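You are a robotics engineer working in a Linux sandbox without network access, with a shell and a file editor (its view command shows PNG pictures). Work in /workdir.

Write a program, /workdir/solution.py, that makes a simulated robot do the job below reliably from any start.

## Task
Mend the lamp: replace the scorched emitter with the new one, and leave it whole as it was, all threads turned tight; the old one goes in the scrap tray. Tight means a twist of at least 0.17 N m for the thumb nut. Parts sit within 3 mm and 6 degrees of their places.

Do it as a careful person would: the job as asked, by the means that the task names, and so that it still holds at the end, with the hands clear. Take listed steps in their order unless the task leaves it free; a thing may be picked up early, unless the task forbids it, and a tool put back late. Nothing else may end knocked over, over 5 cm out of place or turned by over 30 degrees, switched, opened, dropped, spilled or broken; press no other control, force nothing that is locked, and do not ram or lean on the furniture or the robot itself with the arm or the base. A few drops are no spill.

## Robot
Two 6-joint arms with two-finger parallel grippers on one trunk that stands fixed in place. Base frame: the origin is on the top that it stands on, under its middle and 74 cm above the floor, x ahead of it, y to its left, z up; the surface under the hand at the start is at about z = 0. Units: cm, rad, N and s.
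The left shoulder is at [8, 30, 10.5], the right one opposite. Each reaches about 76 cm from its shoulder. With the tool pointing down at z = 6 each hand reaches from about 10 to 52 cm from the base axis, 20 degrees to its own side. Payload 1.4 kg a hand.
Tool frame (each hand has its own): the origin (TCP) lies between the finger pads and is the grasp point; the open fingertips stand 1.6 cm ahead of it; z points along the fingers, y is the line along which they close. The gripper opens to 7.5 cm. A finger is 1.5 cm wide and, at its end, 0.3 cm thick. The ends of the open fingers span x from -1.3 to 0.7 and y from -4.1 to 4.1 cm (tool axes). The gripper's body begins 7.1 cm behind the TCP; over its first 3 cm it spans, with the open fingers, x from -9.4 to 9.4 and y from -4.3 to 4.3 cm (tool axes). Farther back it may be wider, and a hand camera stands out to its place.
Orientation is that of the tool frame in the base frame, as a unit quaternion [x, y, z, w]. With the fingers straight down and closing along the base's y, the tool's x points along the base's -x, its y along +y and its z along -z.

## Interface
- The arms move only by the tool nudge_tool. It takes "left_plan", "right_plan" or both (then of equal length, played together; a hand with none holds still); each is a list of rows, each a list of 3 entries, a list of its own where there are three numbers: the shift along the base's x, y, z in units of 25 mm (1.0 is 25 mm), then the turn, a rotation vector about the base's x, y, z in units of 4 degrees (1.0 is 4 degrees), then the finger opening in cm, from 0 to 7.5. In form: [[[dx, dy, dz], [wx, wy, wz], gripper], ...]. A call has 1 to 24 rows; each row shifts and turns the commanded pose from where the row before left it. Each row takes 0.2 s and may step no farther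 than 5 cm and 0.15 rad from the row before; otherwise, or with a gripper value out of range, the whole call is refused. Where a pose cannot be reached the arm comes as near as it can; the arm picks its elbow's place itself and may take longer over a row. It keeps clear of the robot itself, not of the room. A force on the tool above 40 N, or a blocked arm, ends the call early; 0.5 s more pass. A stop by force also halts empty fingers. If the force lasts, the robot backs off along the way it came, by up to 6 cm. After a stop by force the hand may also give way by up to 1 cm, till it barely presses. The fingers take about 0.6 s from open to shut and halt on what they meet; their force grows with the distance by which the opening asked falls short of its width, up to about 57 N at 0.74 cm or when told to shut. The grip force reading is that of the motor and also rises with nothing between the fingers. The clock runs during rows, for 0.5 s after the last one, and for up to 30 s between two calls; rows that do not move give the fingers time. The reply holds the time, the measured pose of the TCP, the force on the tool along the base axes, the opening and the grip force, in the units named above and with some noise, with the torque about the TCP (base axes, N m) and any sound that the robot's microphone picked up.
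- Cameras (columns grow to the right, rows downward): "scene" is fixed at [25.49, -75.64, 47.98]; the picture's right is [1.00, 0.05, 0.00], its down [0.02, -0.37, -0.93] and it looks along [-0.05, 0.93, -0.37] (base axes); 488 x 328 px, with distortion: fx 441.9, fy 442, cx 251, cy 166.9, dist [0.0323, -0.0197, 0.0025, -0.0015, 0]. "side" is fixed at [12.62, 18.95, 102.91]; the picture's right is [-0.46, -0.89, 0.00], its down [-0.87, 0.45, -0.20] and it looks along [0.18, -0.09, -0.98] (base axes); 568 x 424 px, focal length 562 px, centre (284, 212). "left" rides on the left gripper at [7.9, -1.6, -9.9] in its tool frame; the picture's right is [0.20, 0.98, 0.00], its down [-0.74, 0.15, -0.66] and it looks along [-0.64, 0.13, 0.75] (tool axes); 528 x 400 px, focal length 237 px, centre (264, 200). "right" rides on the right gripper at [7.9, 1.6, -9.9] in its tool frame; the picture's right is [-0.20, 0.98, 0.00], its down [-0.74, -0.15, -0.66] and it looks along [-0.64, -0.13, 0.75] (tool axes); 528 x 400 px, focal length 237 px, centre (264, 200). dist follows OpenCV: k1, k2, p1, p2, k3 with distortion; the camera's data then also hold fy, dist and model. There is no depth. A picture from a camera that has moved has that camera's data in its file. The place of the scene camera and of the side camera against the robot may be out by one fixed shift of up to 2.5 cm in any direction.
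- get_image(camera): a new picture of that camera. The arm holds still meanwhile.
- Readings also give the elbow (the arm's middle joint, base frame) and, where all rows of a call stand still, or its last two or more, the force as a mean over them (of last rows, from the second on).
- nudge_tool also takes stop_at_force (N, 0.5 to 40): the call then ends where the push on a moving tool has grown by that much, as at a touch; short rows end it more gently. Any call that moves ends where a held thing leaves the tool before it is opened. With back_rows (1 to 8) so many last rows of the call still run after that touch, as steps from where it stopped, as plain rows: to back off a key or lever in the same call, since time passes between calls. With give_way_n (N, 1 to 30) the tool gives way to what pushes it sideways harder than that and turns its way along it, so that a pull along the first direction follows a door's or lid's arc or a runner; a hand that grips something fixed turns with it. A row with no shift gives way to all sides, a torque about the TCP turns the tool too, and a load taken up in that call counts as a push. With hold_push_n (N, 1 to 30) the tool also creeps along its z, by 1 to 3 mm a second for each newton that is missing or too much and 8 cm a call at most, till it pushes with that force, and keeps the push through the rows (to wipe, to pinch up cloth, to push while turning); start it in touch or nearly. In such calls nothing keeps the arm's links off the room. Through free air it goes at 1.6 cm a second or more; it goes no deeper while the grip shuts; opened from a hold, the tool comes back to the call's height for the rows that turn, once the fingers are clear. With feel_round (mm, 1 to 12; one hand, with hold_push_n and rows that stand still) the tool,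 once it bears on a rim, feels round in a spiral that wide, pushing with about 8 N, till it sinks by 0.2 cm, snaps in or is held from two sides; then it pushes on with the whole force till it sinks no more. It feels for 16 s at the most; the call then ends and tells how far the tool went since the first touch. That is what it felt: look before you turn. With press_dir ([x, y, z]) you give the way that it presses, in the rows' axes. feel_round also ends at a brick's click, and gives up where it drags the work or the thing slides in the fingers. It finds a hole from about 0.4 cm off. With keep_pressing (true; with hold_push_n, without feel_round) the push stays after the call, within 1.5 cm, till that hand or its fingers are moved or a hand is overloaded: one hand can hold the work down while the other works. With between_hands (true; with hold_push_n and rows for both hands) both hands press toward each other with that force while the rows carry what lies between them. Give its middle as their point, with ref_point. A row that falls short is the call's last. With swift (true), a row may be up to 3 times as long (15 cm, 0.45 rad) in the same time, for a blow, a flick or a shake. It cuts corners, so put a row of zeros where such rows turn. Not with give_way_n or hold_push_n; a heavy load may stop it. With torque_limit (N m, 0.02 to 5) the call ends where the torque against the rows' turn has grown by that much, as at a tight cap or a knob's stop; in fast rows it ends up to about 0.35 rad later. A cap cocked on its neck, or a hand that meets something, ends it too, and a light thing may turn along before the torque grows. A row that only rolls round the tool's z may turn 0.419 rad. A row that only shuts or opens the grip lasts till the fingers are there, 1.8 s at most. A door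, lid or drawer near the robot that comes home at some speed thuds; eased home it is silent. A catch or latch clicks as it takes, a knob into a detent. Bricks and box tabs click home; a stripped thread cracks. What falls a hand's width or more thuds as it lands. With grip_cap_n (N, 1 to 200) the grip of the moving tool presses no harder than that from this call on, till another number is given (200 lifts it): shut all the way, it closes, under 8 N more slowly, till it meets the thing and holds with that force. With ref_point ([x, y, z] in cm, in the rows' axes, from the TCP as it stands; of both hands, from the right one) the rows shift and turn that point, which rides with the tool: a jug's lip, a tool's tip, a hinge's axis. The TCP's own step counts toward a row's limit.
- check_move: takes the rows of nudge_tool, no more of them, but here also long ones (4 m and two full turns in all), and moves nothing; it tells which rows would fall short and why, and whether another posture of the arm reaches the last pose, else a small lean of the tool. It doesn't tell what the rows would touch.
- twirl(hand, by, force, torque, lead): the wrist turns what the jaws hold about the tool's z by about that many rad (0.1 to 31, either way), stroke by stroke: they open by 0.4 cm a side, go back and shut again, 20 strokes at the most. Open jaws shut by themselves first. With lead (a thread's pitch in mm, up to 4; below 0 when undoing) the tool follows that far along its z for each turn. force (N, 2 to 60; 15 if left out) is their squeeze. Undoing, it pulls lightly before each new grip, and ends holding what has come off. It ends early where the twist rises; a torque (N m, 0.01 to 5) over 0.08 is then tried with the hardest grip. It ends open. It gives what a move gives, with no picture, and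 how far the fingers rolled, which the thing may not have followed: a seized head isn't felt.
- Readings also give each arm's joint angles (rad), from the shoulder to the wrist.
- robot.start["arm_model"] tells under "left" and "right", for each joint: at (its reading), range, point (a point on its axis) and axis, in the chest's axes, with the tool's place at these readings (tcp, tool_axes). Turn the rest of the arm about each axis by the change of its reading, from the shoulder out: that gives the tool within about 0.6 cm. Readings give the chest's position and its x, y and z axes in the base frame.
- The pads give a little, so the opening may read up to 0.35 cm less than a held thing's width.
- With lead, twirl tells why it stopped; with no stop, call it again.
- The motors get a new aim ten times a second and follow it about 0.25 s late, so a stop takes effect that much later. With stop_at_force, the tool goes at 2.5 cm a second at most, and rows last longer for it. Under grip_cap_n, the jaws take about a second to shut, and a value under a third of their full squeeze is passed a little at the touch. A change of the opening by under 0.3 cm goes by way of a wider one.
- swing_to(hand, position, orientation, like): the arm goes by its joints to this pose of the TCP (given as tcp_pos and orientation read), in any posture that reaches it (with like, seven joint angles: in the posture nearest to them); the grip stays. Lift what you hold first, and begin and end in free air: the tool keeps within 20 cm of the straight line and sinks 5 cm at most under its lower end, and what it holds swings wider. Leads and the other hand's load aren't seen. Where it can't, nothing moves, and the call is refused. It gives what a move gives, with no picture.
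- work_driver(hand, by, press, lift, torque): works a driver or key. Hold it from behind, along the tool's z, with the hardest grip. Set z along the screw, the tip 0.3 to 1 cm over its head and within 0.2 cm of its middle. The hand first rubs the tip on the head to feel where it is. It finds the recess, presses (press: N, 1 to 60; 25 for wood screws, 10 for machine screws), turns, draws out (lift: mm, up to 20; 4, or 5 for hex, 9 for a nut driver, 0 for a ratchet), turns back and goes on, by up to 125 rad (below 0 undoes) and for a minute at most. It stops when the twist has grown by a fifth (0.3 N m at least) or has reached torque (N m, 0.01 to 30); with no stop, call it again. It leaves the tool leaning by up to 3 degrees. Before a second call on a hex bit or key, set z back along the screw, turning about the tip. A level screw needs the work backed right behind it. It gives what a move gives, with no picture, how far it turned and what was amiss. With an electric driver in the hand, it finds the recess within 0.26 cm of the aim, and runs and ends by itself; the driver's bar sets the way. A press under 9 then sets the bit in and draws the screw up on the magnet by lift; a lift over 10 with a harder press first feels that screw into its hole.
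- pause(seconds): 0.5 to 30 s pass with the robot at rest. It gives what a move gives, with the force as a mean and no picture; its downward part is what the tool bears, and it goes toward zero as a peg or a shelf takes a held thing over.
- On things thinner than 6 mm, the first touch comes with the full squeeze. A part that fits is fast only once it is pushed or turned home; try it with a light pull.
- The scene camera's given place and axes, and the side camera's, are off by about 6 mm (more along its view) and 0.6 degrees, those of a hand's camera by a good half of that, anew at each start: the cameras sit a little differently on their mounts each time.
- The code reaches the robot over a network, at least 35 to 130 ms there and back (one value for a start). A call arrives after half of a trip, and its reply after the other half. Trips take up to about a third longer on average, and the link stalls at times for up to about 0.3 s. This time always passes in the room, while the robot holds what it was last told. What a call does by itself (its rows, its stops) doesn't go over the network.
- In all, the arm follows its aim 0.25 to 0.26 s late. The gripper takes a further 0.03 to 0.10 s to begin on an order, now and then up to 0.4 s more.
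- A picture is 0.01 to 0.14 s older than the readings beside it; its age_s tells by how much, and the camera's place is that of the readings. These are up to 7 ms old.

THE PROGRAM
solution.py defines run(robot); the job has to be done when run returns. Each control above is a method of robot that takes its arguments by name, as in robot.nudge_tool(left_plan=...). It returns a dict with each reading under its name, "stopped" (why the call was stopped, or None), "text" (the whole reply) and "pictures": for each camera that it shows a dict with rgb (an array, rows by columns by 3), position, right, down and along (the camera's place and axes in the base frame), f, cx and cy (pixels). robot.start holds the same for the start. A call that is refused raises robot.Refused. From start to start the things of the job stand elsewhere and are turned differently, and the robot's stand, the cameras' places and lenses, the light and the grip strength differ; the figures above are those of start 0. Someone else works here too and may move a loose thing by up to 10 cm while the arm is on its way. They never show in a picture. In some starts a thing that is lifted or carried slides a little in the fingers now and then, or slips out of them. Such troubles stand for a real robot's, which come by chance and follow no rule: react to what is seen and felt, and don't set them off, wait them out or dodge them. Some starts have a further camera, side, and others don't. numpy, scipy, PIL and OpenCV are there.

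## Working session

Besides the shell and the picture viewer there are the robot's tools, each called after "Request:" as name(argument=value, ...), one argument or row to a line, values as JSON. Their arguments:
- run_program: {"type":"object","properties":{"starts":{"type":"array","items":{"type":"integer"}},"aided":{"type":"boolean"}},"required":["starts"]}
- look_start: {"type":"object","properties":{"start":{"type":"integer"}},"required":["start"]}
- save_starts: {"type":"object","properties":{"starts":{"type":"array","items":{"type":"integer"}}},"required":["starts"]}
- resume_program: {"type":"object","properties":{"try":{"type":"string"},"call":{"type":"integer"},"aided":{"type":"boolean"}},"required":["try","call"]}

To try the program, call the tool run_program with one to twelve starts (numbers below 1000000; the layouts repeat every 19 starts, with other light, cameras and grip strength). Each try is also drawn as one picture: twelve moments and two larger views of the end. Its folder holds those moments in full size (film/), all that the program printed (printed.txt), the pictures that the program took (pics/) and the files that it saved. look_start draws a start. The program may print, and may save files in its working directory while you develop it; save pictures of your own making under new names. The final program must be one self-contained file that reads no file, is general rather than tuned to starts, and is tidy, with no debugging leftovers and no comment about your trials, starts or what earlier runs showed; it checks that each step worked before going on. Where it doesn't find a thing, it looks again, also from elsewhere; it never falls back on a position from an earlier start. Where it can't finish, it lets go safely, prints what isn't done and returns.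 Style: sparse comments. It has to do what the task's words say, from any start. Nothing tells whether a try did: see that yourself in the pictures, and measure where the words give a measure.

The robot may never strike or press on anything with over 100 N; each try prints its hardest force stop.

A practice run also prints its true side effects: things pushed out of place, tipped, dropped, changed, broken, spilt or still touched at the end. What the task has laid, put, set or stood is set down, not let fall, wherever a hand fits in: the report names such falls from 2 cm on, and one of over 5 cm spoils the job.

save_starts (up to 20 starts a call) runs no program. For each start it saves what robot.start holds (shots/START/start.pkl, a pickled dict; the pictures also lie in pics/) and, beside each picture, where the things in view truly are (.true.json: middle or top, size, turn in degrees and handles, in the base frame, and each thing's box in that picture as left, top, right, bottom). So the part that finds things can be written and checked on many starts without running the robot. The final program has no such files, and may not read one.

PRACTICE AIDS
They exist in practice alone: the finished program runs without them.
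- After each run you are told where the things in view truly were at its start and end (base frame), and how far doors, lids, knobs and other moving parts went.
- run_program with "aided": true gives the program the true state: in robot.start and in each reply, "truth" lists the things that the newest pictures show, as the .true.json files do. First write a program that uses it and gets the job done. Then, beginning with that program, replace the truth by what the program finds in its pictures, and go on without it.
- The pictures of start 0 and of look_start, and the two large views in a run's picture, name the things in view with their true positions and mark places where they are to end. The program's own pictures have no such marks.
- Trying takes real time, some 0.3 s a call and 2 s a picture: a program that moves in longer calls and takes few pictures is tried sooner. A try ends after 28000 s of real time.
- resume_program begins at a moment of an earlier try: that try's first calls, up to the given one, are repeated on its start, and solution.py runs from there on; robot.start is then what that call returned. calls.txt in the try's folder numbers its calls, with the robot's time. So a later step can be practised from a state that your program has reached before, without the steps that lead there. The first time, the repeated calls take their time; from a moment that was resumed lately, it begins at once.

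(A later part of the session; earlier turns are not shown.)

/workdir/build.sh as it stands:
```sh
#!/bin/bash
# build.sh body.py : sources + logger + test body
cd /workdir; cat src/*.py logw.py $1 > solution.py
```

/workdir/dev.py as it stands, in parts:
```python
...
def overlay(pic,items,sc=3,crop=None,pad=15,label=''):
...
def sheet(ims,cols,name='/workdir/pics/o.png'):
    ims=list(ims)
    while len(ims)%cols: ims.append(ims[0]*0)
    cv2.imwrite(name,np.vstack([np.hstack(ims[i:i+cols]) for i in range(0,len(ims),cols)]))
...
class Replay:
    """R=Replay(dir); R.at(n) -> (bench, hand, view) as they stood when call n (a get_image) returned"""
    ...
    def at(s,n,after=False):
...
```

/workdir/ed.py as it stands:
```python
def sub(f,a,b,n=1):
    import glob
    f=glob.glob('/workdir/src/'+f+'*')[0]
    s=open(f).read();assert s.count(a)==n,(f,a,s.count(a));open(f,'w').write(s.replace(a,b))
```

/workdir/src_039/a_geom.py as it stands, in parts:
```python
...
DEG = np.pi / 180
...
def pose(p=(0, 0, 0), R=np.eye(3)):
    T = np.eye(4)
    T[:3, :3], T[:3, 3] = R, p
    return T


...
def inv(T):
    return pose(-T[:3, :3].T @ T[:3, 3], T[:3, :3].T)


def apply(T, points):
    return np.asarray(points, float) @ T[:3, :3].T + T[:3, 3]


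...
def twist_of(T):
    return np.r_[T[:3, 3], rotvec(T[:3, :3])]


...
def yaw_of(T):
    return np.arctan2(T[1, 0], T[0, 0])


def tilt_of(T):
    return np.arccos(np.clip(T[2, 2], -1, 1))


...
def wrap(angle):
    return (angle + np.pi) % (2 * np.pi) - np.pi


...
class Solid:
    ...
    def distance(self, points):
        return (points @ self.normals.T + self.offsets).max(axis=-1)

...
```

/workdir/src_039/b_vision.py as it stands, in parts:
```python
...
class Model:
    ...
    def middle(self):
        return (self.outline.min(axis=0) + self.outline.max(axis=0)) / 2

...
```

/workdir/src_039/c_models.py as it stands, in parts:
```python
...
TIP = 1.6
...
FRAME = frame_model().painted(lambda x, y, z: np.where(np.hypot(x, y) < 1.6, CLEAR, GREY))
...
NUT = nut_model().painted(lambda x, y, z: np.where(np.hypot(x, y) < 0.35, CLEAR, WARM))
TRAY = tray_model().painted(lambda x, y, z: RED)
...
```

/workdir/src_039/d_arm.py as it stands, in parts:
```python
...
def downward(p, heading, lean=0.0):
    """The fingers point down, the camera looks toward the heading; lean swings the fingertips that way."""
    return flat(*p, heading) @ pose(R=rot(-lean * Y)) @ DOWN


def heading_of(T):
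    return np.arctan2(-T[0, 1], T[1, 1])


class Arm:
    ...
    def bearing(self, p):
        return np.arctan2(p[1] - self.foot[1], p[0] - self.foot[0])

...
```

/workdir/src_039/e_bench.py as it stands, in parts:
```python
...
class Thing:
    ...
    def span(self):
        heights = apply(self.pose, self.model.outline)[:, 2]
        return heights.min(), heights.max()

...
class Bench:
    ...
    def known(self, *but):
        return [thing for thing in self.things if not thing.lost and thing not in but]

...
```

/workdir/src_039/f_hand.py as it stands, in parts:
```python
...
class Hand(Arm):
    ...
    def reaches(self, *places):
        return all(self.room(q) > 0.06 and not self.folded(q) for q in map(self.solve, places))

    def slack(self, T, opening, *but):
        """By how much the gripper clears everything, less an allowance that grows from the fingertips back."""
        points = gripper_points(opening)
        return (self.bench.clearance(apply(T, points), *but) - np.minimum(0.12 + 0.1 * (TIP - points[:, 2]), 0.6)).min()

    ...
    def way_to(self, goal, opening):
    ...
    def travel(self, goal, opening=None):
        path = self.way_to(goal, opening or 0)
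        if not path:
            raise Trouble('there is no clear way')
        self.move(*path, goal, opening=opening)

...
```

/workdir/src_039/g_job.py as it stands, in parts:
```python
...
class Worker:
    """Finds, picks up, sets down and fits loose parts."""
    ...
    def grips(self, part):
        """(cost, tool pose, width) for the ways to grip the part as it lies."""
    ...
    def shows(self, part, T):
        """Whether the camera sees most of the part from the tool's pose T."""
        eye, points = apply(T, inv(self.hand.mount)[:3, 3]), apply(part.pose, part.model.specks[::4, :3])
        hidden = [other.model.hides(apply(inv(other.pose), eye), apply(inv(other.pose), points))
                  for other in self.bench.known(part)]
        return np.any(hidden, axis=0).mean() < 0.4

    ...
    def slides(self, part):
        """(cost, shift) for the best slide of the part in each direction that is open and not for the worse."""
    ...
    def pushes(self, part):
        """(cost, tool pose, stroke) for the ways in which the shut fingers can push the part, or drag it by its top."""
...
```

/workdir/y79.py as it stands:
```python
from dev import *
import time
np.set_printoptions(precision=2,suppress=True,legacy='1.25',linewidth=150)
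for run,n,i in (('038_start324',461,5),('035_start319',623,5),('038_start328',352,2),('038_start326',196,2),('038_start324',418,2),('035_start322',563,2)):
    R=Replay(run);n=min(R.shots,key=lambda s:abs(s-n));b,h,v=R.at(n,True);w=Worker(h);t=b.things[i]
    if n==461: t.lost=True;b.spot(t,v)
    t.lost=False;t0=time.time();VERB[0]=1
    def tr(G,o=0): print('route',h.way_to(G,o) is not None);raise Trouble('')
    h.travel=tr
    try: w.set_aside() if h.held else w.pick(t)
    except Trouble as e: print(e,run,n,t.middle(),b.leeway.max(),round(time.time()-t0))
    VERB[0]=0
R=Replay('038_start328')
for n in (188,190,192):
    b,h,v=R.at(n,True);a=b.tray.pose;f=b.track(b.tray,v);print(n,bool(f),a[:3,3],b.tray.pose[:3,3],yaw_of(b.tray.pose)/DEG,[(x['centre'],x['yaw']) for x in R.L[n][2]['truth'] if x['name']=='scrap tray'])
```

Request:
run_program(
  starts=[420,421,422,423,424,425,426,427,428,429],
)

```text
start 420: the program ran to its end; ended at 892 s after 461 calls; force stops 0; side effects: none; picture: runs/039_start420/film.png
truly, at the start (base frame, cm): new emitter middle [29.1, 5.1, 0.6], turned 160.0 degrees; window frame middle [28.8, -5.5, 6.7], turned -90.0 degrees; thumb nut middle [28.8, -2.1, 7.9], turned -90.0 degrees; thumb nut middle [28.8, -8.9, 7.9], turned -90.0 degrees; scorched emitter middle [28.8, -5.5, 5.6], turned -90.0 degrees; lamp scrap top [35.4, -24.6, 0.4], turned -7.0 degrees; scrap tray middle [35.4, -24.6, 1.5], turned -7.0 degrees; leaflet middle [54.6, 6.9, 13.3], turned -79.0 degrees; check valve middle [25.8, -59.5, 1.5], turned -90.0 degrees
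truly, at the end (base frame, cm): new emitter middle [28.8, -5.5, 5.6], turned -90.0 degrees; window frame middle [28.8, -5.5, 6.7], turned -89.0 degrees; thumb nut middle [28.8, -2.1, 7.9], turned 84.0 degrees; thumb nut middle [28.8, -8.9, 7.9], turned 101.0 degrees; scorched emitter middle [35.2, -24.7, 1.0], turned -102.0 degrees; lamp scrap top [35.4, -24.6, 0.4], turned -7.0 degrees; scrap tray middle [35.4, -24.6, 1.5], turned -7.0 degrees; check valve middle [25.8, -59.5, 1.5], turned -90.0 degrees; check valve middle [26.4, -64.5, 1.5], turned -90.0 degrees; tip board middle [35.8, -64.5, 0.9], turned -90.0 degrees; check valve middle [25.8, -69.5, 1.5], turned -90.0 degrees; leaflet middle [54.6, 6.9, 13.3], turned -79.0 degrees
The lamp is mended.

start 421: the program ran to its end; ended at 777 s after 415 calls; force stops 0; side effects: none; picture: runs/039_start421/film.png
truly, at the start (base frame, cm): new emitter middle [13.8, -13.4, 0.6], turned 50.0 degrees; window frame middle [28.8, -5.5, 6.7], turned -90.0 degrees; thumb nut middle [28.8, -2.1, 7.9], turned -90.0 degrees; thumb nut middle [28.8, -8.9, 7.9], turned -90.0 degrees; scorched emitter middle [28.8, -5.5, 5.6], turned -90.0 degrees; lamp scrap top [36.3, -19.2, 0.4], turned 24.0 degrees; scrap tray middle [36.3, -19.2, 1.5], turned 24.0 degrees; leaflet middle [59.7, -5.3, 13.3], turned -94.0 degrees; dosing tip middle [35.8, -60.3, 2.6], turned -90.0 degrees; check valve middle [25.8, -59.5, 1.5], turned -90.0 degrees; dosing tip middle [35.8, -64.5, 2.6], turned -90.0 degrees; tip board middle [35.8, -64.5, 0.9], turned -90.0 degrees; check valve middle [26.4, -64.5, 1.5], turned -90.0 degrees
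truly, at the end (base frame, cm): new emitter middle [28.8, -5.5, 5.6], turned 90.0 degrees; window frame middle [28.8, -5.5, 6.7], turned -89.0 degrees; thumb nut middle [28.8, -2.1, 7.9], turned 82.0 degrees; thumb nut middle [28.8, -8.9, 7.9], turned 107.0 degrees; scorched emitter middle [36.2, -19.1, 1.0], turned -92.0 degrees; lamp scrap top [36.3, -19.2, 0.4], turned 24.0 degrees; check valve middle [25.8, -59.5, 1.5], turned -90.0 degrees; dosing tip middle [35.8, -60.3, 2.6], turned -90.0 degrees; scrap tray middle [36.3, -19.2, 1.5], turned 24.0 degrees; check valve middle [26.4, -64.5, 1.5], turned -90.0 degrees; dosing tip middle [35.8, -64.5, 2.6], turned -90.0 degrees; tip board middle [35.8, -64.5, 0.9], turned -90.0 degrees; check valve middle [25.8, -69.5, 1.5], turned -90.0 degrees
The lamp is mended.

start 422: the program ran to its end; ended at 833 s after 443 calls; force stops 0; side effects: none; picture: runs/039_start422/film.png
truly, at the start (base frame, cm): new emitter middle [24.4, 18.5, 0.6], turned 164.0 degrees; window frame middle [33.8, 19.5, 6.7], turned -90.0 degrees; thumb nut middle [33.8, 22.9, 7.9], turned -90.0 degrees; thumb nut middle [33.8, 16.1, 7.9], turned -90.0 degrees; scorched emitter middle [33.8, 19.5, 5.6], turned -90.0 degrees; lamp scrap top [34.8, -9.5, 0.4], turned -90.0 degrees; dosing tip middle [40.8, -35.3, 2.6], turned -90.0 degrees; dosing tip middle [40.8, -39.5, 2.6], turned -90.0 degrees; check valve middle [30.8, -34.5, 1.5], turned -90.0 degrees; tip board middle [40.8, -39.5, 0.9], turned -90.0 degrees; leaflet middle [55.3, 33.4, 13.3], turned -99.0 degrees; check valve middle [31.4, -39.5, 1.5], turned -90.0 degrees; dosing tip middle [40.8, -43.7, 2.6], turned -90.0 degrees; check valve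 middle [30.8, -44.5, 1.5], turned -90.0 degrees; scrap tray middle [34.8, -9.5, 1.5], turned -90.0 degrees; leaflet middle [62.7, -62.5, 13.3], turned -90.0 degrees
truly, at the end (base frame, cm): new emitter middle [33.8, 19.5, 5.6], turned 90.0 degrees; window frame middle [33.8, 19.6, 6.7], turned -90.0 degrees; thumb nut middle [33.8, 22.9, 7.9], turned 99.0 degrees; thumb nut middle [33.8, 16.1, 7.9], turned 62.0 degrees; scorched emitter middle [34.5, -9.1, 1.0], turned -88.0 degrees; lamp scrap top [34.8, -9.5, 0.4], turned -90.0 degrees; check valve middle [31.4, -39.5, 1.5], turned -90.0 degrees; check valve middle [30.8, -44.5, 1.5], turned -90.0 degrees; check valve middle [30.8, -34.5, 1.5], turned -90.0 degrees; dosing tip middle [40.8, -39.5, 2.6], turned -90.0 degrees; dosing tip middle [40.8, -43.7, 2.6], turned -90.0 degrees; dosing tip middle [40.8, -35.3, 2.6], turned -90.0 degrees; tip board middle [40.8, -39.5, 0.9], turned -90.0 degrees; leaflet middle [55.3, 33.4, 13.3], turned -99.0 degrees; scrap tray middle [34.8, -9.5, 1.5], turned -90.0 degrees; leaflet middle [62.7, -62.5, 13.3], turned -90.0 degrees
The lamp is mended.

start 423: the program ran to its end; ended at 799 s after 431 calls; force stops 0; side effects: none; picture: runs/039_start423/film.png
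truly, at the start (base frame, cm): new emitter middle [18.1, -2.8, 0.6], turned 142.0 degrees; window frame middle [28.8, -5.5, 6.7], turned -90.0 degrees; thumb nut middle [28.8, -2.1, 7.9], turned -90.0 degrees; thumb nut middle [28.8, -8.9, 7.9], turned -90.0 degrees; scorched emitter middle [28.8, -5.5, 5.6], turned -90.0 degrees; lamp scrap top [32.8, -22.8, 0.4], turned -99.0 degrees; scrap tray middle [32.8, -22.8, 1.5], turned -99.0 degrees; leaflet middle [57.0, -7.2, 13.3], turned -77.0 degrees; dosing tip middle [35.8, -60.3, 2.6], turned -90.0 degrees; check valve middle [25.8, -59.5, 1.5], turned -90.0 degrees; dosing tip middle [35.8, -64.5, 2.6], turned -90.0 degrees; tip board middle [35.8, -64.5, 0.9], turned -90.0 degrees; check valve middle [26.4, -64.5, 1.5], turned -90.0 degrees; dosing tip middle [35.8, -68.7, 2.6], turned -90.0 degrees; check valve middle [25.8, -69.5, 1.5], turned -90.0 degrees
truly, at the end (base frame, cm): new emitter middle [28.8, -5.5, 5.6], turned -90.0 degrees; window frame middle [28.8, -5.5, 6.7], turned -89.0 degrees; thumb nut middle [28.8, -2.1, 7.9], turned 94.0 degrees; thumb nut middle [28.8, -8.9, 7.9], turned 46.0 degrees; scorched emitter middle [32.8, -22.9, 1.0], turned -95.0 degrees; lamp scrap top [32.8, -22.8, 0.4], turned -99.0 degrees; scrap tray middle [32.8, -22.8, 1.5], turned -99.0 degrees; check valve middle [25.8, -59.5, 1.5], turned -90.0 degrees; dosing tip middle [35.8, -60.3, 2.6], turned -90.0 degrees; check valve middle [26.4, -64.5, 1.5], turned -90.0 degrees; tip board middle [35.8, -64.5, 0.9], turned -90.0 degrees; check valve middle [25.8, -69.5, 1.5], turned -90.0 degrees; leaflet middle [57.0, -7.2, 13.3], turned -77.0 degrees
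The lamp is mended.

start 424: the program ran to its end; ended at 768 s after 404 calls; force stops 0; side effects: none; picture: runs/039_start424/film.png
truly, at the start (base frame, cm): new emitter middle [20.3, 7.8, 0.6], turned 89.0 degrees; window frame middle [33.8, 19.5, 6.7], turned -90.0 degrees; thumb nut middle [33.8, 22.9, 7.9], turned -90.0 degrees; thumb nut middle [33.8, 16.1, 7.9], turned -90.0 degrees; scorched emitter middle [33.8, 19.5, 5.6], turned -90.0 degrees; lamp scrap top [34.8, -9.5, 0.4], turned -90.0 degrees; dosing tip middle [40.8, -35.3, 2.6], turned -90.0 degrees; dosing tip middle [40.8, -39.5, 2.6], turned -90.0 degrees; check valve middle [30.8, -34.5, 1.5], turned -90.0 degrees; tip board middle [40.8, -39.5, 0.9], turned -90.0 degrees; check valve middle [31.4, -39.5, 1.5], turned -90.0 degrees; dosing tip middle [40.8, -43.7, 2.6], turned -90.0 degrees; check valve middle [30.8, -44.5, 1.5], turned -90.0 degrees; scrap tray middle [34.8, -9.5, 1.5], turned -90.0 degrees; leaflet middle [62.1, 6.9, 13.3], turned -74.0 degrees; leaflet middle [62.7, -62.5, 13.3], turned -90.0 degrees
truly, at the end (base frame, cm): new emitter middle [33.8, 19.5, 5.6], turned 90.0 degrees; window frame middle [33.8, 19.5, 6.7], turned -90.0 degrees; thumb nut middle [33.8, 22.9, 7.9], turned 99.0 degrees; thumb nut middle [33.8, 16.1, 7.9], turned 161.0 degrees; scorched emitter middle [34.6, -9.5, 1.0], turned -87.0 degrees; lamp scrap top [34.8, -9.5, 0.4], turned -90.0 degrees; check valve middle [31.4, -39.5, 1.5], turned -90.0 degrees; check valve middle [30.8, -44.5, 1.5], turned -90.0 degrees; check valve middle [30.8, -34.5, 1.5], turned -90.0 degrees; dosing tip middle [40.8, -39.5, 2.6], turned -90.0 degrees; dosing tip middle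 [40.8, -43.7, 2.6], turned -90.0 degrees; dosing tip middle [40.8, -35.3, 2.6], turned -90.0 degrees; tip board middle [40.8, -39.5, 0.9], turned -90.0 degrees; scrap tray middle [34.8, -9.5, 1.5], turned -90.0 degrees; leaflet middle [62.7, -62.5, 13.3], turned -90.0 degrees
The lamp is mended.

start 425: the program ran to its end; ended at 760 s after 420 calls; force stops 0; side effects: none; picture: runs/039_start425/film.png
truly, at the start (base frame, cm): new emitter middle [20.3, -13.7, 0.6], turned 155.0 degrees; window frame middle [28.8, -5.5, 6.7], turned -90.0 degrees; thumb nut middle [28.8, -2.1, 7.9], turned -90.0 degrees; thumb nut middle [28.8, -8.9, 7.9], turned -90.0 degrees; scorched emitter middle [28.8, -5.5, 5.6], turned -90.0 degrees; lamp scrap top [30.9, -28.0, 0.4], turned -153.0 degrees; scrap tray middle [30.9, -28.0, 1.5], turned -153.0 degrees; leaflet middle [59.7, -13.1, 13.3], turned -91.0 degrees; tip board middle [35.8, -64.5, 0.9], turned -90.0 degrees; check valve middle [26.4, -64.5, 1.5], turned -90.0 degrees; check valve middle [25.8, -69.5, 1.5], turned -90.0 degrees
truly, at the end (base frame, cm): new emitter middle [28.8, -5.5, 5.6], turned -90.0 degrees; window frame middle [28.8, -5.5, 6.7], turned -89.0 degrees; thumb nut middle [28.8, -2.1, 7.9], turned 96.0 degrees; thumb nut middle [28.8, -8.9, 7.9], turned 113.0 degrees; scorched emitter middle [30.8, -27.9, 1.0], turned -107.0 degrees; lamp scrap top [30.9, -28.0, 0.4], turned -153.0 degrees; scrap tray middle [30.9, -28.0, 1.5], turned -153.0 degrees; check valve middle [25.8, -59.5, 1.5], turned -90.0 degrees; check valve middle [26.4, -64.5, 1.5], turned -90.0 degrees; tip board middle [35.8, -64.5, 0.9], turned -90.0 degrees; check valve middle [25.8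, -69.5, 1.5], turned -90.0 degrees; leaflet middle [59.7, -13.1, 13.3], turned -91.0 degrees
The lamp is mended.

start 426: the program ran to its end; ended at 762 s after 402 calls; force stops 0; side effects: none; picture: runs/039_start426/film.png
truly, at the start (base frame, cm): new emitter middle [18.5, 13.6, 0.6], turned 22.0 degrees; window frame middle [33.8, 19.5, 6.7], turned -90.0 degrees; thumb nut middle [33.8, 22.9, 7.9], turned -90.0 degrees; thumb nut middle [33.8, 16.1, 7.9], turned -90.0 degrees; scorched emitter middle [33.8, 19.5, 5.6], turned -90.0 degrees; lamp scrap top [34.8, -9.5, 0.4], turned -90.0 degrees; dosing tip middle [40.8, -35.3, 2.6], turned -90.0 degrees; dosing tip middle [40.8, -39.5, 2.6], turned -90.0 degrees; check valve middle [30.8, -34.5, 1.5], turned -90.0 degrees; tip board middle [40.8, -39.5, 0.9], turned -90.0 degrees; leaflet middle [55.9, 22.2, 13.3], turned -84.0 degrees; check valve middle [31.4, -39.5, 1.5], turned -90.0 degrees; dosing tip middle [40.8, -43.7, 2.6], turned -90.0 degrees; check valve middle [30.8, -44.5, 1.5], turned -90.0 degrees; scrap tray middle [34.8, -9.5, 1.5], turned -90.0 degrees; leaflet middle [62.7, -62.5, 13.3], turned -90.0 degrees
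truly, at the end (base frame, cm): new emitter middle [33.8, 19.5, 5.6], turned -90.0 degrees; window frame middle [33.8, 19.6, 6.7], turned -89.0 degrees; thumb nut middle [33.8, 22.9, 7.9], turned 98.0 degrees; thumb nut middle [33.8, 16.1, 7.9], turned 120.0 degrees; scorched emitter middle [33.5, -8.8, 1.0], turned -157.0 degrees; lamp scrap top [34.8, -9.5, 0.4], turned -90.0 degrees; check valve middle [31.4, -39.5, 1.5], turned -90.0 degrees; check valve middle [30.8, -44.5, 1.5], turned -90.0 degrees; check valve middle [30.8, -34.5, 1.5], turned -90.0 degrees; dosing tip middle [40.8, -39.5, 2.6], turned -90.0 degrees; dosing tip middle [40.8, -43.7, 2.6], turned -90.0 degrees; dosing tip middle [40.8, -35.3, 2.6], turned -90.0 degrees; tip board middle [40.8, -39.5, 0.9], turned -90.0 degrees; scrap tray middle [34.8, -9.5, 1.5], turned -90.0 degrees; leaflet middle [55.9, 22.2, 13.3], turned -84.0 degrees; leaflet middle [62.7, -62.5, 13.3], turned -90.0 degrees
The lamp is mended.

start 427: the program ran to its end; ended at 820 s after 464 calls; force stops 0; side effects: none; picture: runs/039_start427/film.png
truly, at the start (base frame, cm): new emitter middle [40.6, -4.9, 0.6], turned -85.0 degrees; window frame middle [28.8, -5.5, 6.7], turned -90.0 degrees; thumb nut middle [28.8, -2.1, 7.9], turned -90.0 degrees; thumb nut middle [28.8, -8.9, 7.9], turned -90.0 degrees; scorched emitter middle [28.8, -5.5, 5.6], turned -90.0 degrees; lamp scrap top [24.3, -24.6, 0.4], turned -6.0 degrees; scrap tray middle [24.3, -24.6, 1.5], turned -6.0 degrees; leaflet middle [58.0, -11.1, 13.3], turned -85.0 degrees
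truly, at the end (base frame, cm): new emitter middle [28.8, -5.5, 5.6], turned -90.0 degrees; window frame middle [28.8, -5.5, 6.7], turned -89.0 degrees; thumb nut middle [28.8, -2.1, 7.9], turned 73.0 degrees; thumb nut middle [28.8, -8.9, 7.9], turned 107.0 degrees; scorched emitter middle [23.8, -24.8, 1.0], turned -95.0 degrees; lamp scrap top [24.3, -24.6, 0.4], turned -6.0 degrees; scrap tray middle [24.3, -24.6, 1.5], turned -6.0 degrees; check valve middle [25.8, -59.5, 1.5], turned -90.0 degrees; check valve middle [26.4, -64.5, 1.5], turned -90.0 degrees; tip board middle [35.8, -64.5, 0.9], turned -90.0 degrees; check valve middle [25.8, -69.5, 1.5], turned -90.0 degrees; leaflet middle [58.0, -11.1, 13.3], turned -85.0 degrees
The lamp is mended.

start 428: the program ran to its end; ended at 755 s after 414 calls; force stops 0; side effects: none; picture: runs/039_start428/film.png
truly, at the start (base frame, cm): new emitter middle [18.1, -0.6, 0.6], turned 56.0 degrees; window frame middle [28.8, -5.5, 6.7], turned -90.0 degrees; thumb nut middle [28.8, -2.1, 7.9], turned -90.0 degrees; thumb nut middle [28.8, -8.9, 7.9], turned -90.0 degrees; scorched emitter middle [28.8, -5.5, 5.6], turned -90.0 degrees; lamp scrap top [23.1, -20.2, 0.4], turned -175.0 degrees; scrap tray middle [23.1, -20.2, 1.5], turned -175.0 degrees; leaflet middle [58.1, 4.6, 13.3], turned -95.0 degrees; dosing tip middle [35.8, -60.3, 2.6], turned -90.0 degrees; check valve middle [25.8, -59.5, 1.5], turned -90.0 degrees; dosing tip middle [35.8, -64.5, 2.6], turned -90.0 degrees; tip board middle [35.8, -64.5, 0.9], turned -90.0 degrees; check valve middle [26.4, -64.5, 1.5], turned -90.0 degrees
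truly, at the end (base frame, cm): new emitter middle [28.8, -5.5, 5.6], turned 90.0 degrees; window frame middle [28.8, -5.5, 6.7], turned -89.0 degrees; thumb nut middle [28.8, -2.1, 7.9], turned 70.0 degrees; thumb nut middle [28.8, -8.9, 7.9], turned 72.0 degrees; scorched emitter middle [22.7, -20.2, 1.0], turned -102.0 degrees; lamp scrap top [23.1, -20.2, 0.4], turned -175.0 degrees; scrap tray middle [23.1, -20.2, 1.5], turned -175.0 degrees; check valve middle [25.8, -59.5, 1.5], turned -90.0 degrees; dosing tip middle [35.8, -60.3, 2.6], turned -90.0 degrees; check valve middle [26.4, -64.5, 1.5], turned -90.0 degrees; dosing tip middle [35.8, -64.5, 2.6], turned -90.0 degrees; tip board middle [35.8, -64.5, 0.9], turned -90.0 degrees; check valve middle [25.8, -69.5, 1.5], turned -90.0 degrees
The lamp is mended.

start 429: the program ran to its end; ended at 823 s after 430 calls; force stops 0; side effects: none; picture: runs/039_start429/film.png
truly, at the start (base frame, cm): new emitter middle [39.0, 28.8, 0.6], turned 58.0 degrees; window frame middle [33.8, 19.5, 6.7], turned -90.0 degrees; thumb nut middle [33.8, 22.9, 7.9], turned -90.0 degrees; thumb nut middle [33.8, 16.1, 7.9], turned -90.0 degrees; scorched emitter middle [33.8, 19.5, 5.6], turned -90.0 degrees; lamp scrap top [34.8, -9.5, 0.4], turned -90.0 degrees; dosing tip middle [40.8, -35.3, 2.6], turned -90.0 degrees; dosing tip middle [40.8, -39.5, 2.6], turned -90.0 degrees; check valve middle [30.8, -34.5, 1.5], turned -90.0 degrees; tip board middle [40.8, -39.5, 0.9], turned -90.0 degrees; check valve middle [31.4, -39.5, 1.5], turned -90.0 degrees; dosing tip middle [40.8, -43.7, 2.6], turned -90.0 degrees; check valve middle [30.8, -44.5, 1.5], turned -90.0 degrees; scrap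 tray middle [34.8, -9.5, 1.5], turned -90.0 degrees; leaflet middle [64.6, 17.8, 13.3], turned -82.0 degrees; leaflet middle [62.7, -62.5, 13.3], turned -90.0 degrees
truly, at the end (base frame, cm): new emitter middle [33.8, 19.5, 5.6], turned -90.0 degrees; window frame middle [33.8, 19.5, 6.7], turned -90.0 degrees; thumb nut middle [33.8, 22.9, 7.9], turned 94.0 degrees; thumb nut middle [33.8, 16.1, 7.9], turned 118.0 degrees; scorched emitter middle [34.3, -9.3, 1.0], turned -158.0 degrees; lamp scrap top [34.8, -9.5, 0.4], turned -90.0 degrees; check valve middle [31.4, -39.5, 1.5], turned -90.0 degrees; check valve middle [30.8, -44.5, 1.5], turned -90.0 degrees; check valve middle [30.8, -34.5, 1.5], turned -90.0 degrees; dosing tip middle [40.8, -43.7, 2.6], turned -90.0 degrees; dosing tip middle [40.8, -35.3, 2.6], turned -90.0 degrees; tip board middle [40.8, -39.5, 0.9], turned -90.0 degrees; scrap tray middle [34.8, -9.5, 1.5], turned -90.0 degrees; leaflet middle [62.7, -62.5, 13.3], turned -90.0 degrees; leaflet middle [64.6, 17.8, 13.3], turned -82.0 degrees
The lamp is mended.
```

```bash
cd /workdir; for d in runs/039*; do echo "== $d $(grep -h chip $d/out.txt | tr '\n' ' ')"; awk '$3=="TROUBLE"||$3=="FOUND"||$3=="SAYS"{print substr($0,1,130)} /Error/{print}' $d/out.txt | head -8; done; sed -n 70,100p dev.py; tail -32 runs/038_start326/out.txt | cut -c1-150 | grep -v judge | head -20
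```

```text
== runs/039_start420 187 413 chip 3.4146342 
138 325 SAYS ['stopped in row 12 (right hand): the held thing left the tool; the commanded pose is now the measured one']
139 326 TROUBLE the window frame slipped out
145 345 FOUND window frame [ 32.4  -14.69   0.64] -47 7
198 428 SAYS ['stopped in row 8 (right hand): the held thing left the tool; the commanded pose is now the measured one']
199 429 TROUBLE the window frame slipped out
205 449 FOUND window frame [ 32.46 -15.05   0.44] -57 8
214 470 SAYS glass 0.007528623
== runs/039_start421 191 386 chip 3.5675676 
221 430 FOUND thumb nut [17.44  0.9  -0.03] 144 0
== runs/039_start422 202 411 chip 2.5777779 
291 573 SAYS ['stopped in row 11 (left hand): the held thing left the tool; the commanded pose is now the measured one']
292 574 TROUBLE the thumb nut slipped out
296 583 FOUND thumb nut [26.38 10.65 -0.03] -10 0
== runs/039_start423 194 398 chip 3.4634147 
== runs/039_start424 177 379 chip 3.3157895 
== runs/039_start425 185 374 chip 3.6111112 
== runs/039_start426 188 389 chip 3.0789473 
== runs/039_start427 209 404 chip 3.24 
== runs/039_start428 188 377 chip 3.2954545 
== runs/039_start429 192 411 chip 3.128205 
    """R=Replay(dir); R.at(n) -> (bench, hand, view) as they stood when call n (a get_image) returned"""
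    def __init__(s,run):
        s.L=load(glob.glob(f'/workdir/runs/{run}*')[0],pics=False);st=s.L[0][2]
        for p in st['pictures'].values(): p['rgb']=s.dec(p)
        s.bench=Bench();s.hands={};s.st=st;s.shots=[i for i,(n,k,o) in enumerate(s.L) if n=='get_image']
    def dec(s,p): return cv2.imdecode(np.frombuffer(p['rgb'],np.uint8),1)
    def at(s,n,after=False):
        _,k,o=s.L[n];name=k['camera'];b=s.bench
        if name not in s.hands:
            sf=Hand.study_fingers;Hand.study_fingers=lambda *a:0;s.hands[name]=Hand(Fake(s.st),name,b);Hand.study_fingers=sf
        h=s.hands[name];S=s.L[min(n+after,len(s.L)-1)][2]['state']
        h.read(next(x[2] for x in s.L[n::-1] if name+'_joint angles' in x[2]))
        for t,(t.pose,t.grip,t.lost) in zip(b.things,S['things']): t.mirages=[]
        h.mount,h.usual_bias,bias,held,h.opening=S['hands'][name];h.held=None if held is None else b.things[held];h.bias=bias if after else h.usual_bias
        for t,(t.mounted,t.settled) in zip(b.things,S.get('flags',[])): pass
        for a in {'bare','seen','fenced'}&set(S): setattr(b,a,np.unpackbits(S[a])[:len(CELLS)].reshape(MAP_SHAPE).astype(bool))
        if 'fences' in S: import zlib;b.fences=np.frombuffer(zlib.decompress(S['fences']),np.uint8).reshape(MAP_SHAPE).astype(float)
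        elif not b.new.pose is None: b.fences=100.*getattr(b,'fenced',0*b.bare);b.fence(h.foot,FOOT_RADIUS,FOOT_HEIGHT);b.chart();b.mark_leaflet()
        b.leaflet_foot=(b.fences>0)&(b.fences<13);b.leeway*=0
        b.chart();d=dict(o['pictures'][name]);d['rgb']=s.dec(d);s.data=d
        if h.held: h.held.pose=h.tool()@inv(h.held.grip)
        return b,h,View(d,h.mount,h.gap,h.q,h.tool())
def commands(run):
    """per nudge call: (n, q before, joint commands per row (incl. SAG), q after)"""
    L=load(glob.glob(f'/workdir/runs/{run}*')[0],pics=False);st=L[0][2]
    for p in st['pictures'].values(): p['rgb']=cv2.imdecode(np.frombuffer(p['rgb'],np.uint8),1)
    name=[k['camera'] for n,k,o in L if n=='get_image'][-1];a=Arm(Fake(st),name);T=a.sent.copy();qc=a.q;out=[]
    for i,(n,k,o) in enumerate(L):
        q0=a.q
        if n=='swing_to': T=pose(k['position'],Rotation.from_quat(k['orientation']).as_matrix());a.read(o)
        if n=='nudge_tool' and name+'_plan' in k:
612 1652 TROUBLE the thumb nut was not found
612 1652 RESULT FAIL thumb nut 740 the thumb nut was not found
cpu 642.368541235
```

View /workdir/runs/039_start427/film.png

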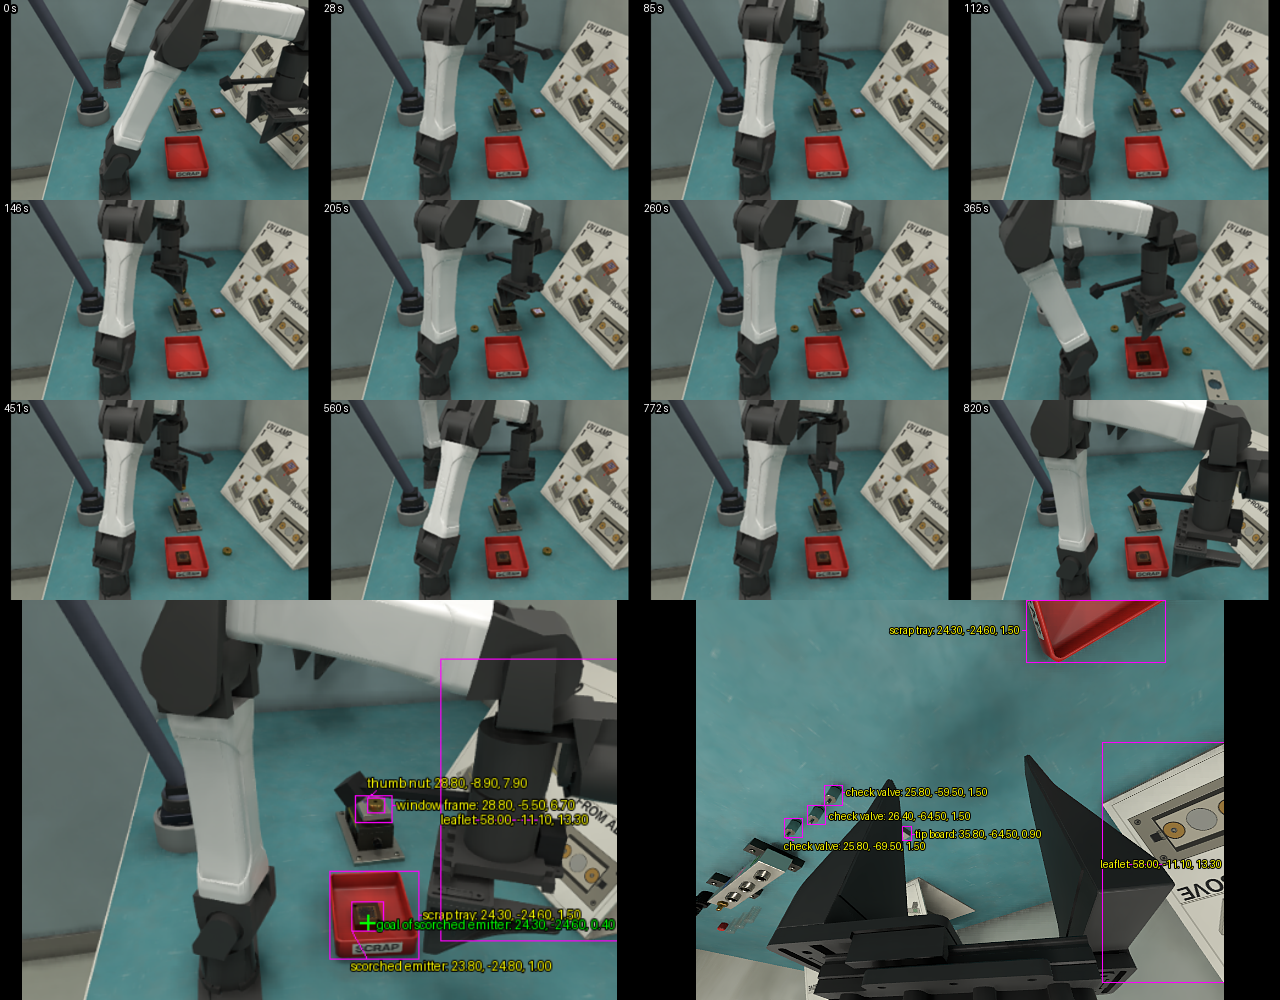

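```bash
cd /workdir && cat > y80.py <<'E'
from dev import *
import time
np.set_printoptions(precision=2,suppress=True,legacy='1.25',linewidth=150)
R=Replay('038_start326');n=min(R.shots,key=lambda s:abs(s-196));b,h,v=R.at(n,True);w=Worker(h);t=b.frame;t.lost=False
print(n,twist_of(inv(b.tray.pose)@t.pose)/(1,1,1,DEG,DEG,DEG),t.span(),b.tray.pose[:3,3],yaw_of(b.tray.pose)/DEG,[x.name for x in b.known(t)])
print([(x['name'],x['centre'],x['yaw']) for x in R.L[n][2]['truth'] if x['name'] in('scrap tray','window frame')],t.middle(),yaw_of(t.pose)/DEG)
skin=apply(t.pose,t.model.specks[:,:3]);print(b.distance(skin,[b.tray]).min())
print(list(w.slides(t)))
G=sorted(w.grips(t),key=lambda g:g[0])
best=sorted([(round(h.slack(T,wd+0.7,t),2),round(c,2),round(wd,1),w.shows(t,T),h.reaches(T),apply(inv(t.pose)@T,TIP*Z).tolist()) for c,T,wd in G])[-6:]
for x in best: print(x[:5],np.array(x[5]))
sheet([overlay(v,[(t.model,v.world@t.pose),(TRAY,v.world@b.tray.pose)],2)],1)
E
python3 y80.py
```

```text
196 [   2.19    0.98    0.38    0.     -0.   -178.49] (0.40000008142421256, 1.3800001720737571) [ 36.74 -19.     0.  ] -155.4968109927071 ['lamp', 'scrap tray', 'scorched emitter', 'new emitter', 'thumb nut', 'thumb nut']
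[('window frame', [35.1, -20.8, 0.9], -65.0), ('scrap tray', [36.5, -19.1, 1.5], 25.0)] [ 35.16 -20.8    0.89] 26.012543970815386
7.355931708197261e-08
[]
(-0.33, 1.36, 4.4, True, True) [-0.    4.16  1.15]
(-0.33, 1.42, 4.4, True, True) [-0.    4.19  1.18]
(-0.33, 1.48, 4.4, False, True) [-0.    4.2   1.21]
(-0.32, 1.0, 4.4, True, True) [-0.    3.53  1.02]
(-0.32, 1.06, 4.4, True, True) [-0.    3.5   1.05]
(-0.32, 1.12, 4.4, True, True) [-0.    3.48  1.09]
```

View /workdir/pics/o.png

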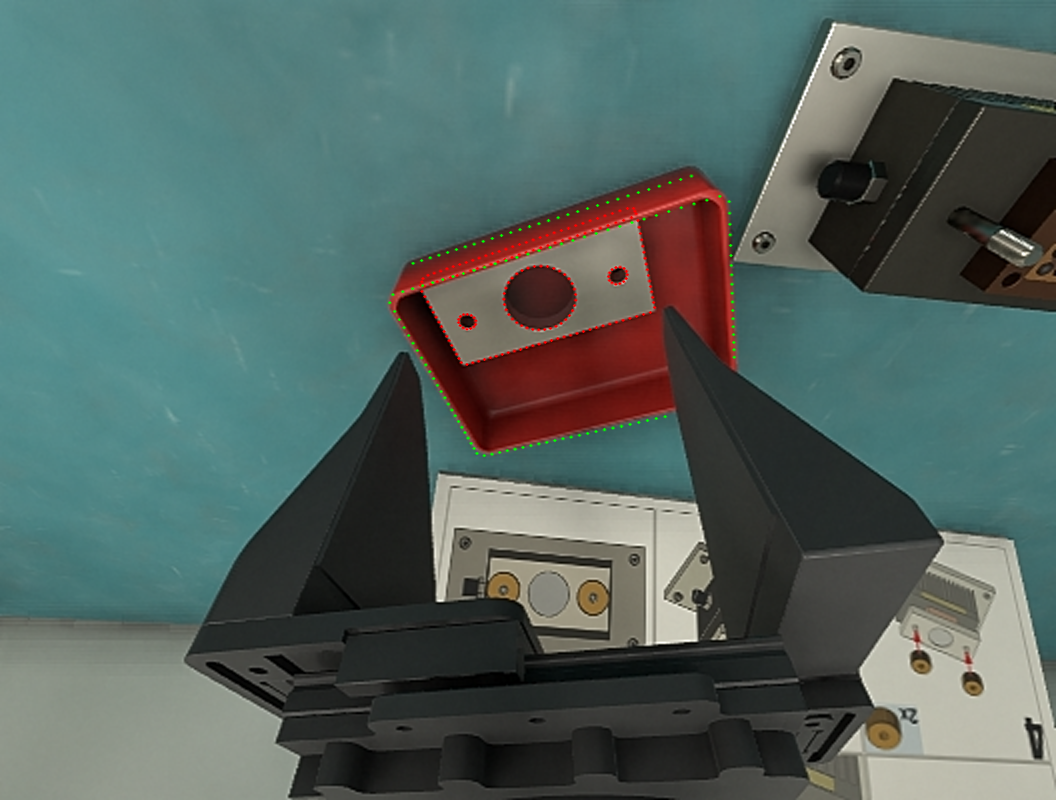

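```bash
cd /workdir && cat > e9.py <<'E'
from ed import sub
sub('g_job','''            to_others = [bench.distance(skin + shift, [other]) for other in bench.known(part)]
''','''            # Of the tray, only the walls count.
            to_others = [bench.distance(skin + shift + (other is bench.tray) * Z, [other])
                         for other in bench.known(part)]
''')
sub('g_job','''        """(cost, tool pose, stroke) for the ways in which the shut fingers can push the part, or drag it by its top."""
        middle, bearing, (foot, top) = part.middle(), self.hand.bearing(part.middle()), part.span()
        turns = np.linspace(-2, 2, 13)
''','''        """(cost, tool pose, opening, stroke) for the ways to push the part, or to drag it by its top."""
        middle, bearing, (foot, top) = part.middle(), self.hand.bearing(part.middle()), part.span()
        turns = np.linspace(-2, 2, 13)
        # For a drag, the fingers part along the thing's length, which keeps them off the glass or the chip.
        spread = {NUT: 0.5, FRAME: 4.4}.get(part.model, 2.4)
        lengthwise = turns if part.model is NUT else wrap(heading_of(part.pose) - bearing + np.array([0, np.pi]))
''')
sub('g_job',''').prod()), T, shift + 0.9 * way
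            if abs(part.pose[2, 2]) > 0.99:
                for turn in turns:
                    yield cost + 1.5 + 0.1 * abs(turn), downward((*middle[:2], top + TIP - 0.7), bearing + turn), shift
''',''').prod()), T, 0.5, shift + 0.9 * way
            if abs(part.pose[2, 2]) > 0.99:
                for turn in lengthwise:
                    T = downward((*middle[:2], top + TIP - 0.7), bearing + turn)
                    yield cost + 1.5 + 0.1 * abs(turn), T, spread, shift
''')
sub('g_job','''        hand = self.hand
        for _, T, stroke in sorted(self.pushes(part) if part.span()[0] < 2 else [], key=lambda push: push[0]):
''','''        hand, pushes = self.hand, self.pushes(part) if part.span()[0] < 2 else []
        for _, T, opening, stroke in sorted(pushes, key=lambda push: push[0]):
''')
sub('g_job','hand.slack(S, 0.5, part) > 0 for S in stops','hand.slack(S, opening, part) > 0 for S in stops')
sub('g_job','hand.way_to(hover, 0.5)','hand.way_to(hover, opening)')
sub('g_job','hand.travel(hover, 0.5)','hand.travel(hover, opening)')
sub('g_job',"round(np.pi - tilt_of(T), 2), stroke)","round(np.pi - tilt_of(T), 2), opening, stroke)")
E
python3 e9.py && python3 y79.py 2>&1 | cut -c1-170 | head -30
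```

```text
shove thumb nut [46.62 -7.49  1.23] [45.29 -5.26  1.9 ] 1.83 0.25 0.5 [ 1.47 -3.61  0.  ]
route True
 038_start324 461 [46.62 -7.49  1.23] 4.0 23
shove thumb nut [38.93 -8.46  0.71] [38.93 -8.46  2.32] -1.42 0.0 0.5 [-0.04 -3.    0.  ]
route True
 035_start319 623 [38.93 -8.46  0.71] 0.0 5
grip window frame 0.6 0.7 [ 23.56 -14.97   1.86] -0.03 0.12
route True
 038_start328 352 [ 27.39 -15.08   0.49] 0.0 1
shove window frame [ 35.16 -20.8    0.89] [ 35.16 -20.8    2.28] 0.45 0.0 4.4 [1.13 2.78 0.  ]
route True
 038_start326 196 [ 35.16 -20.8    0.89] 0.0 2
aside window frame [ 20. -42.   0.]
route True
 038_start324 418 [21.34  2.89  4.31] 0.0 5
aside window frame [18. 10.  0.]
route True
 035_start322 563 [17.91  9.6   1.87] 0.0 3
188 True [ 32.81 -22.53   0.  ] [ 32.52 -23.79   0.  ] -93.5005658997792 [([32.6, -23.7, 1.5], -94.0)]
190 True [ 32.81 -22.53   0.  ] [ 32.33 -23.44   0.  ] -92.99860745687336 [([32.6, -23.7, 1.5], -94.0)]
192 True [ 32.81 -22.53   0.  ] [ 32.34 -23.55   0.  ] -93.33738724046216 [([32.6, -23.7, 1.5], -94.0)]
```

```bash
cd /workdir && cp -r src src_040 && ./build.sh body_tray.py && python3 -m py_compile solution.py
```

```text
(no output)
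```

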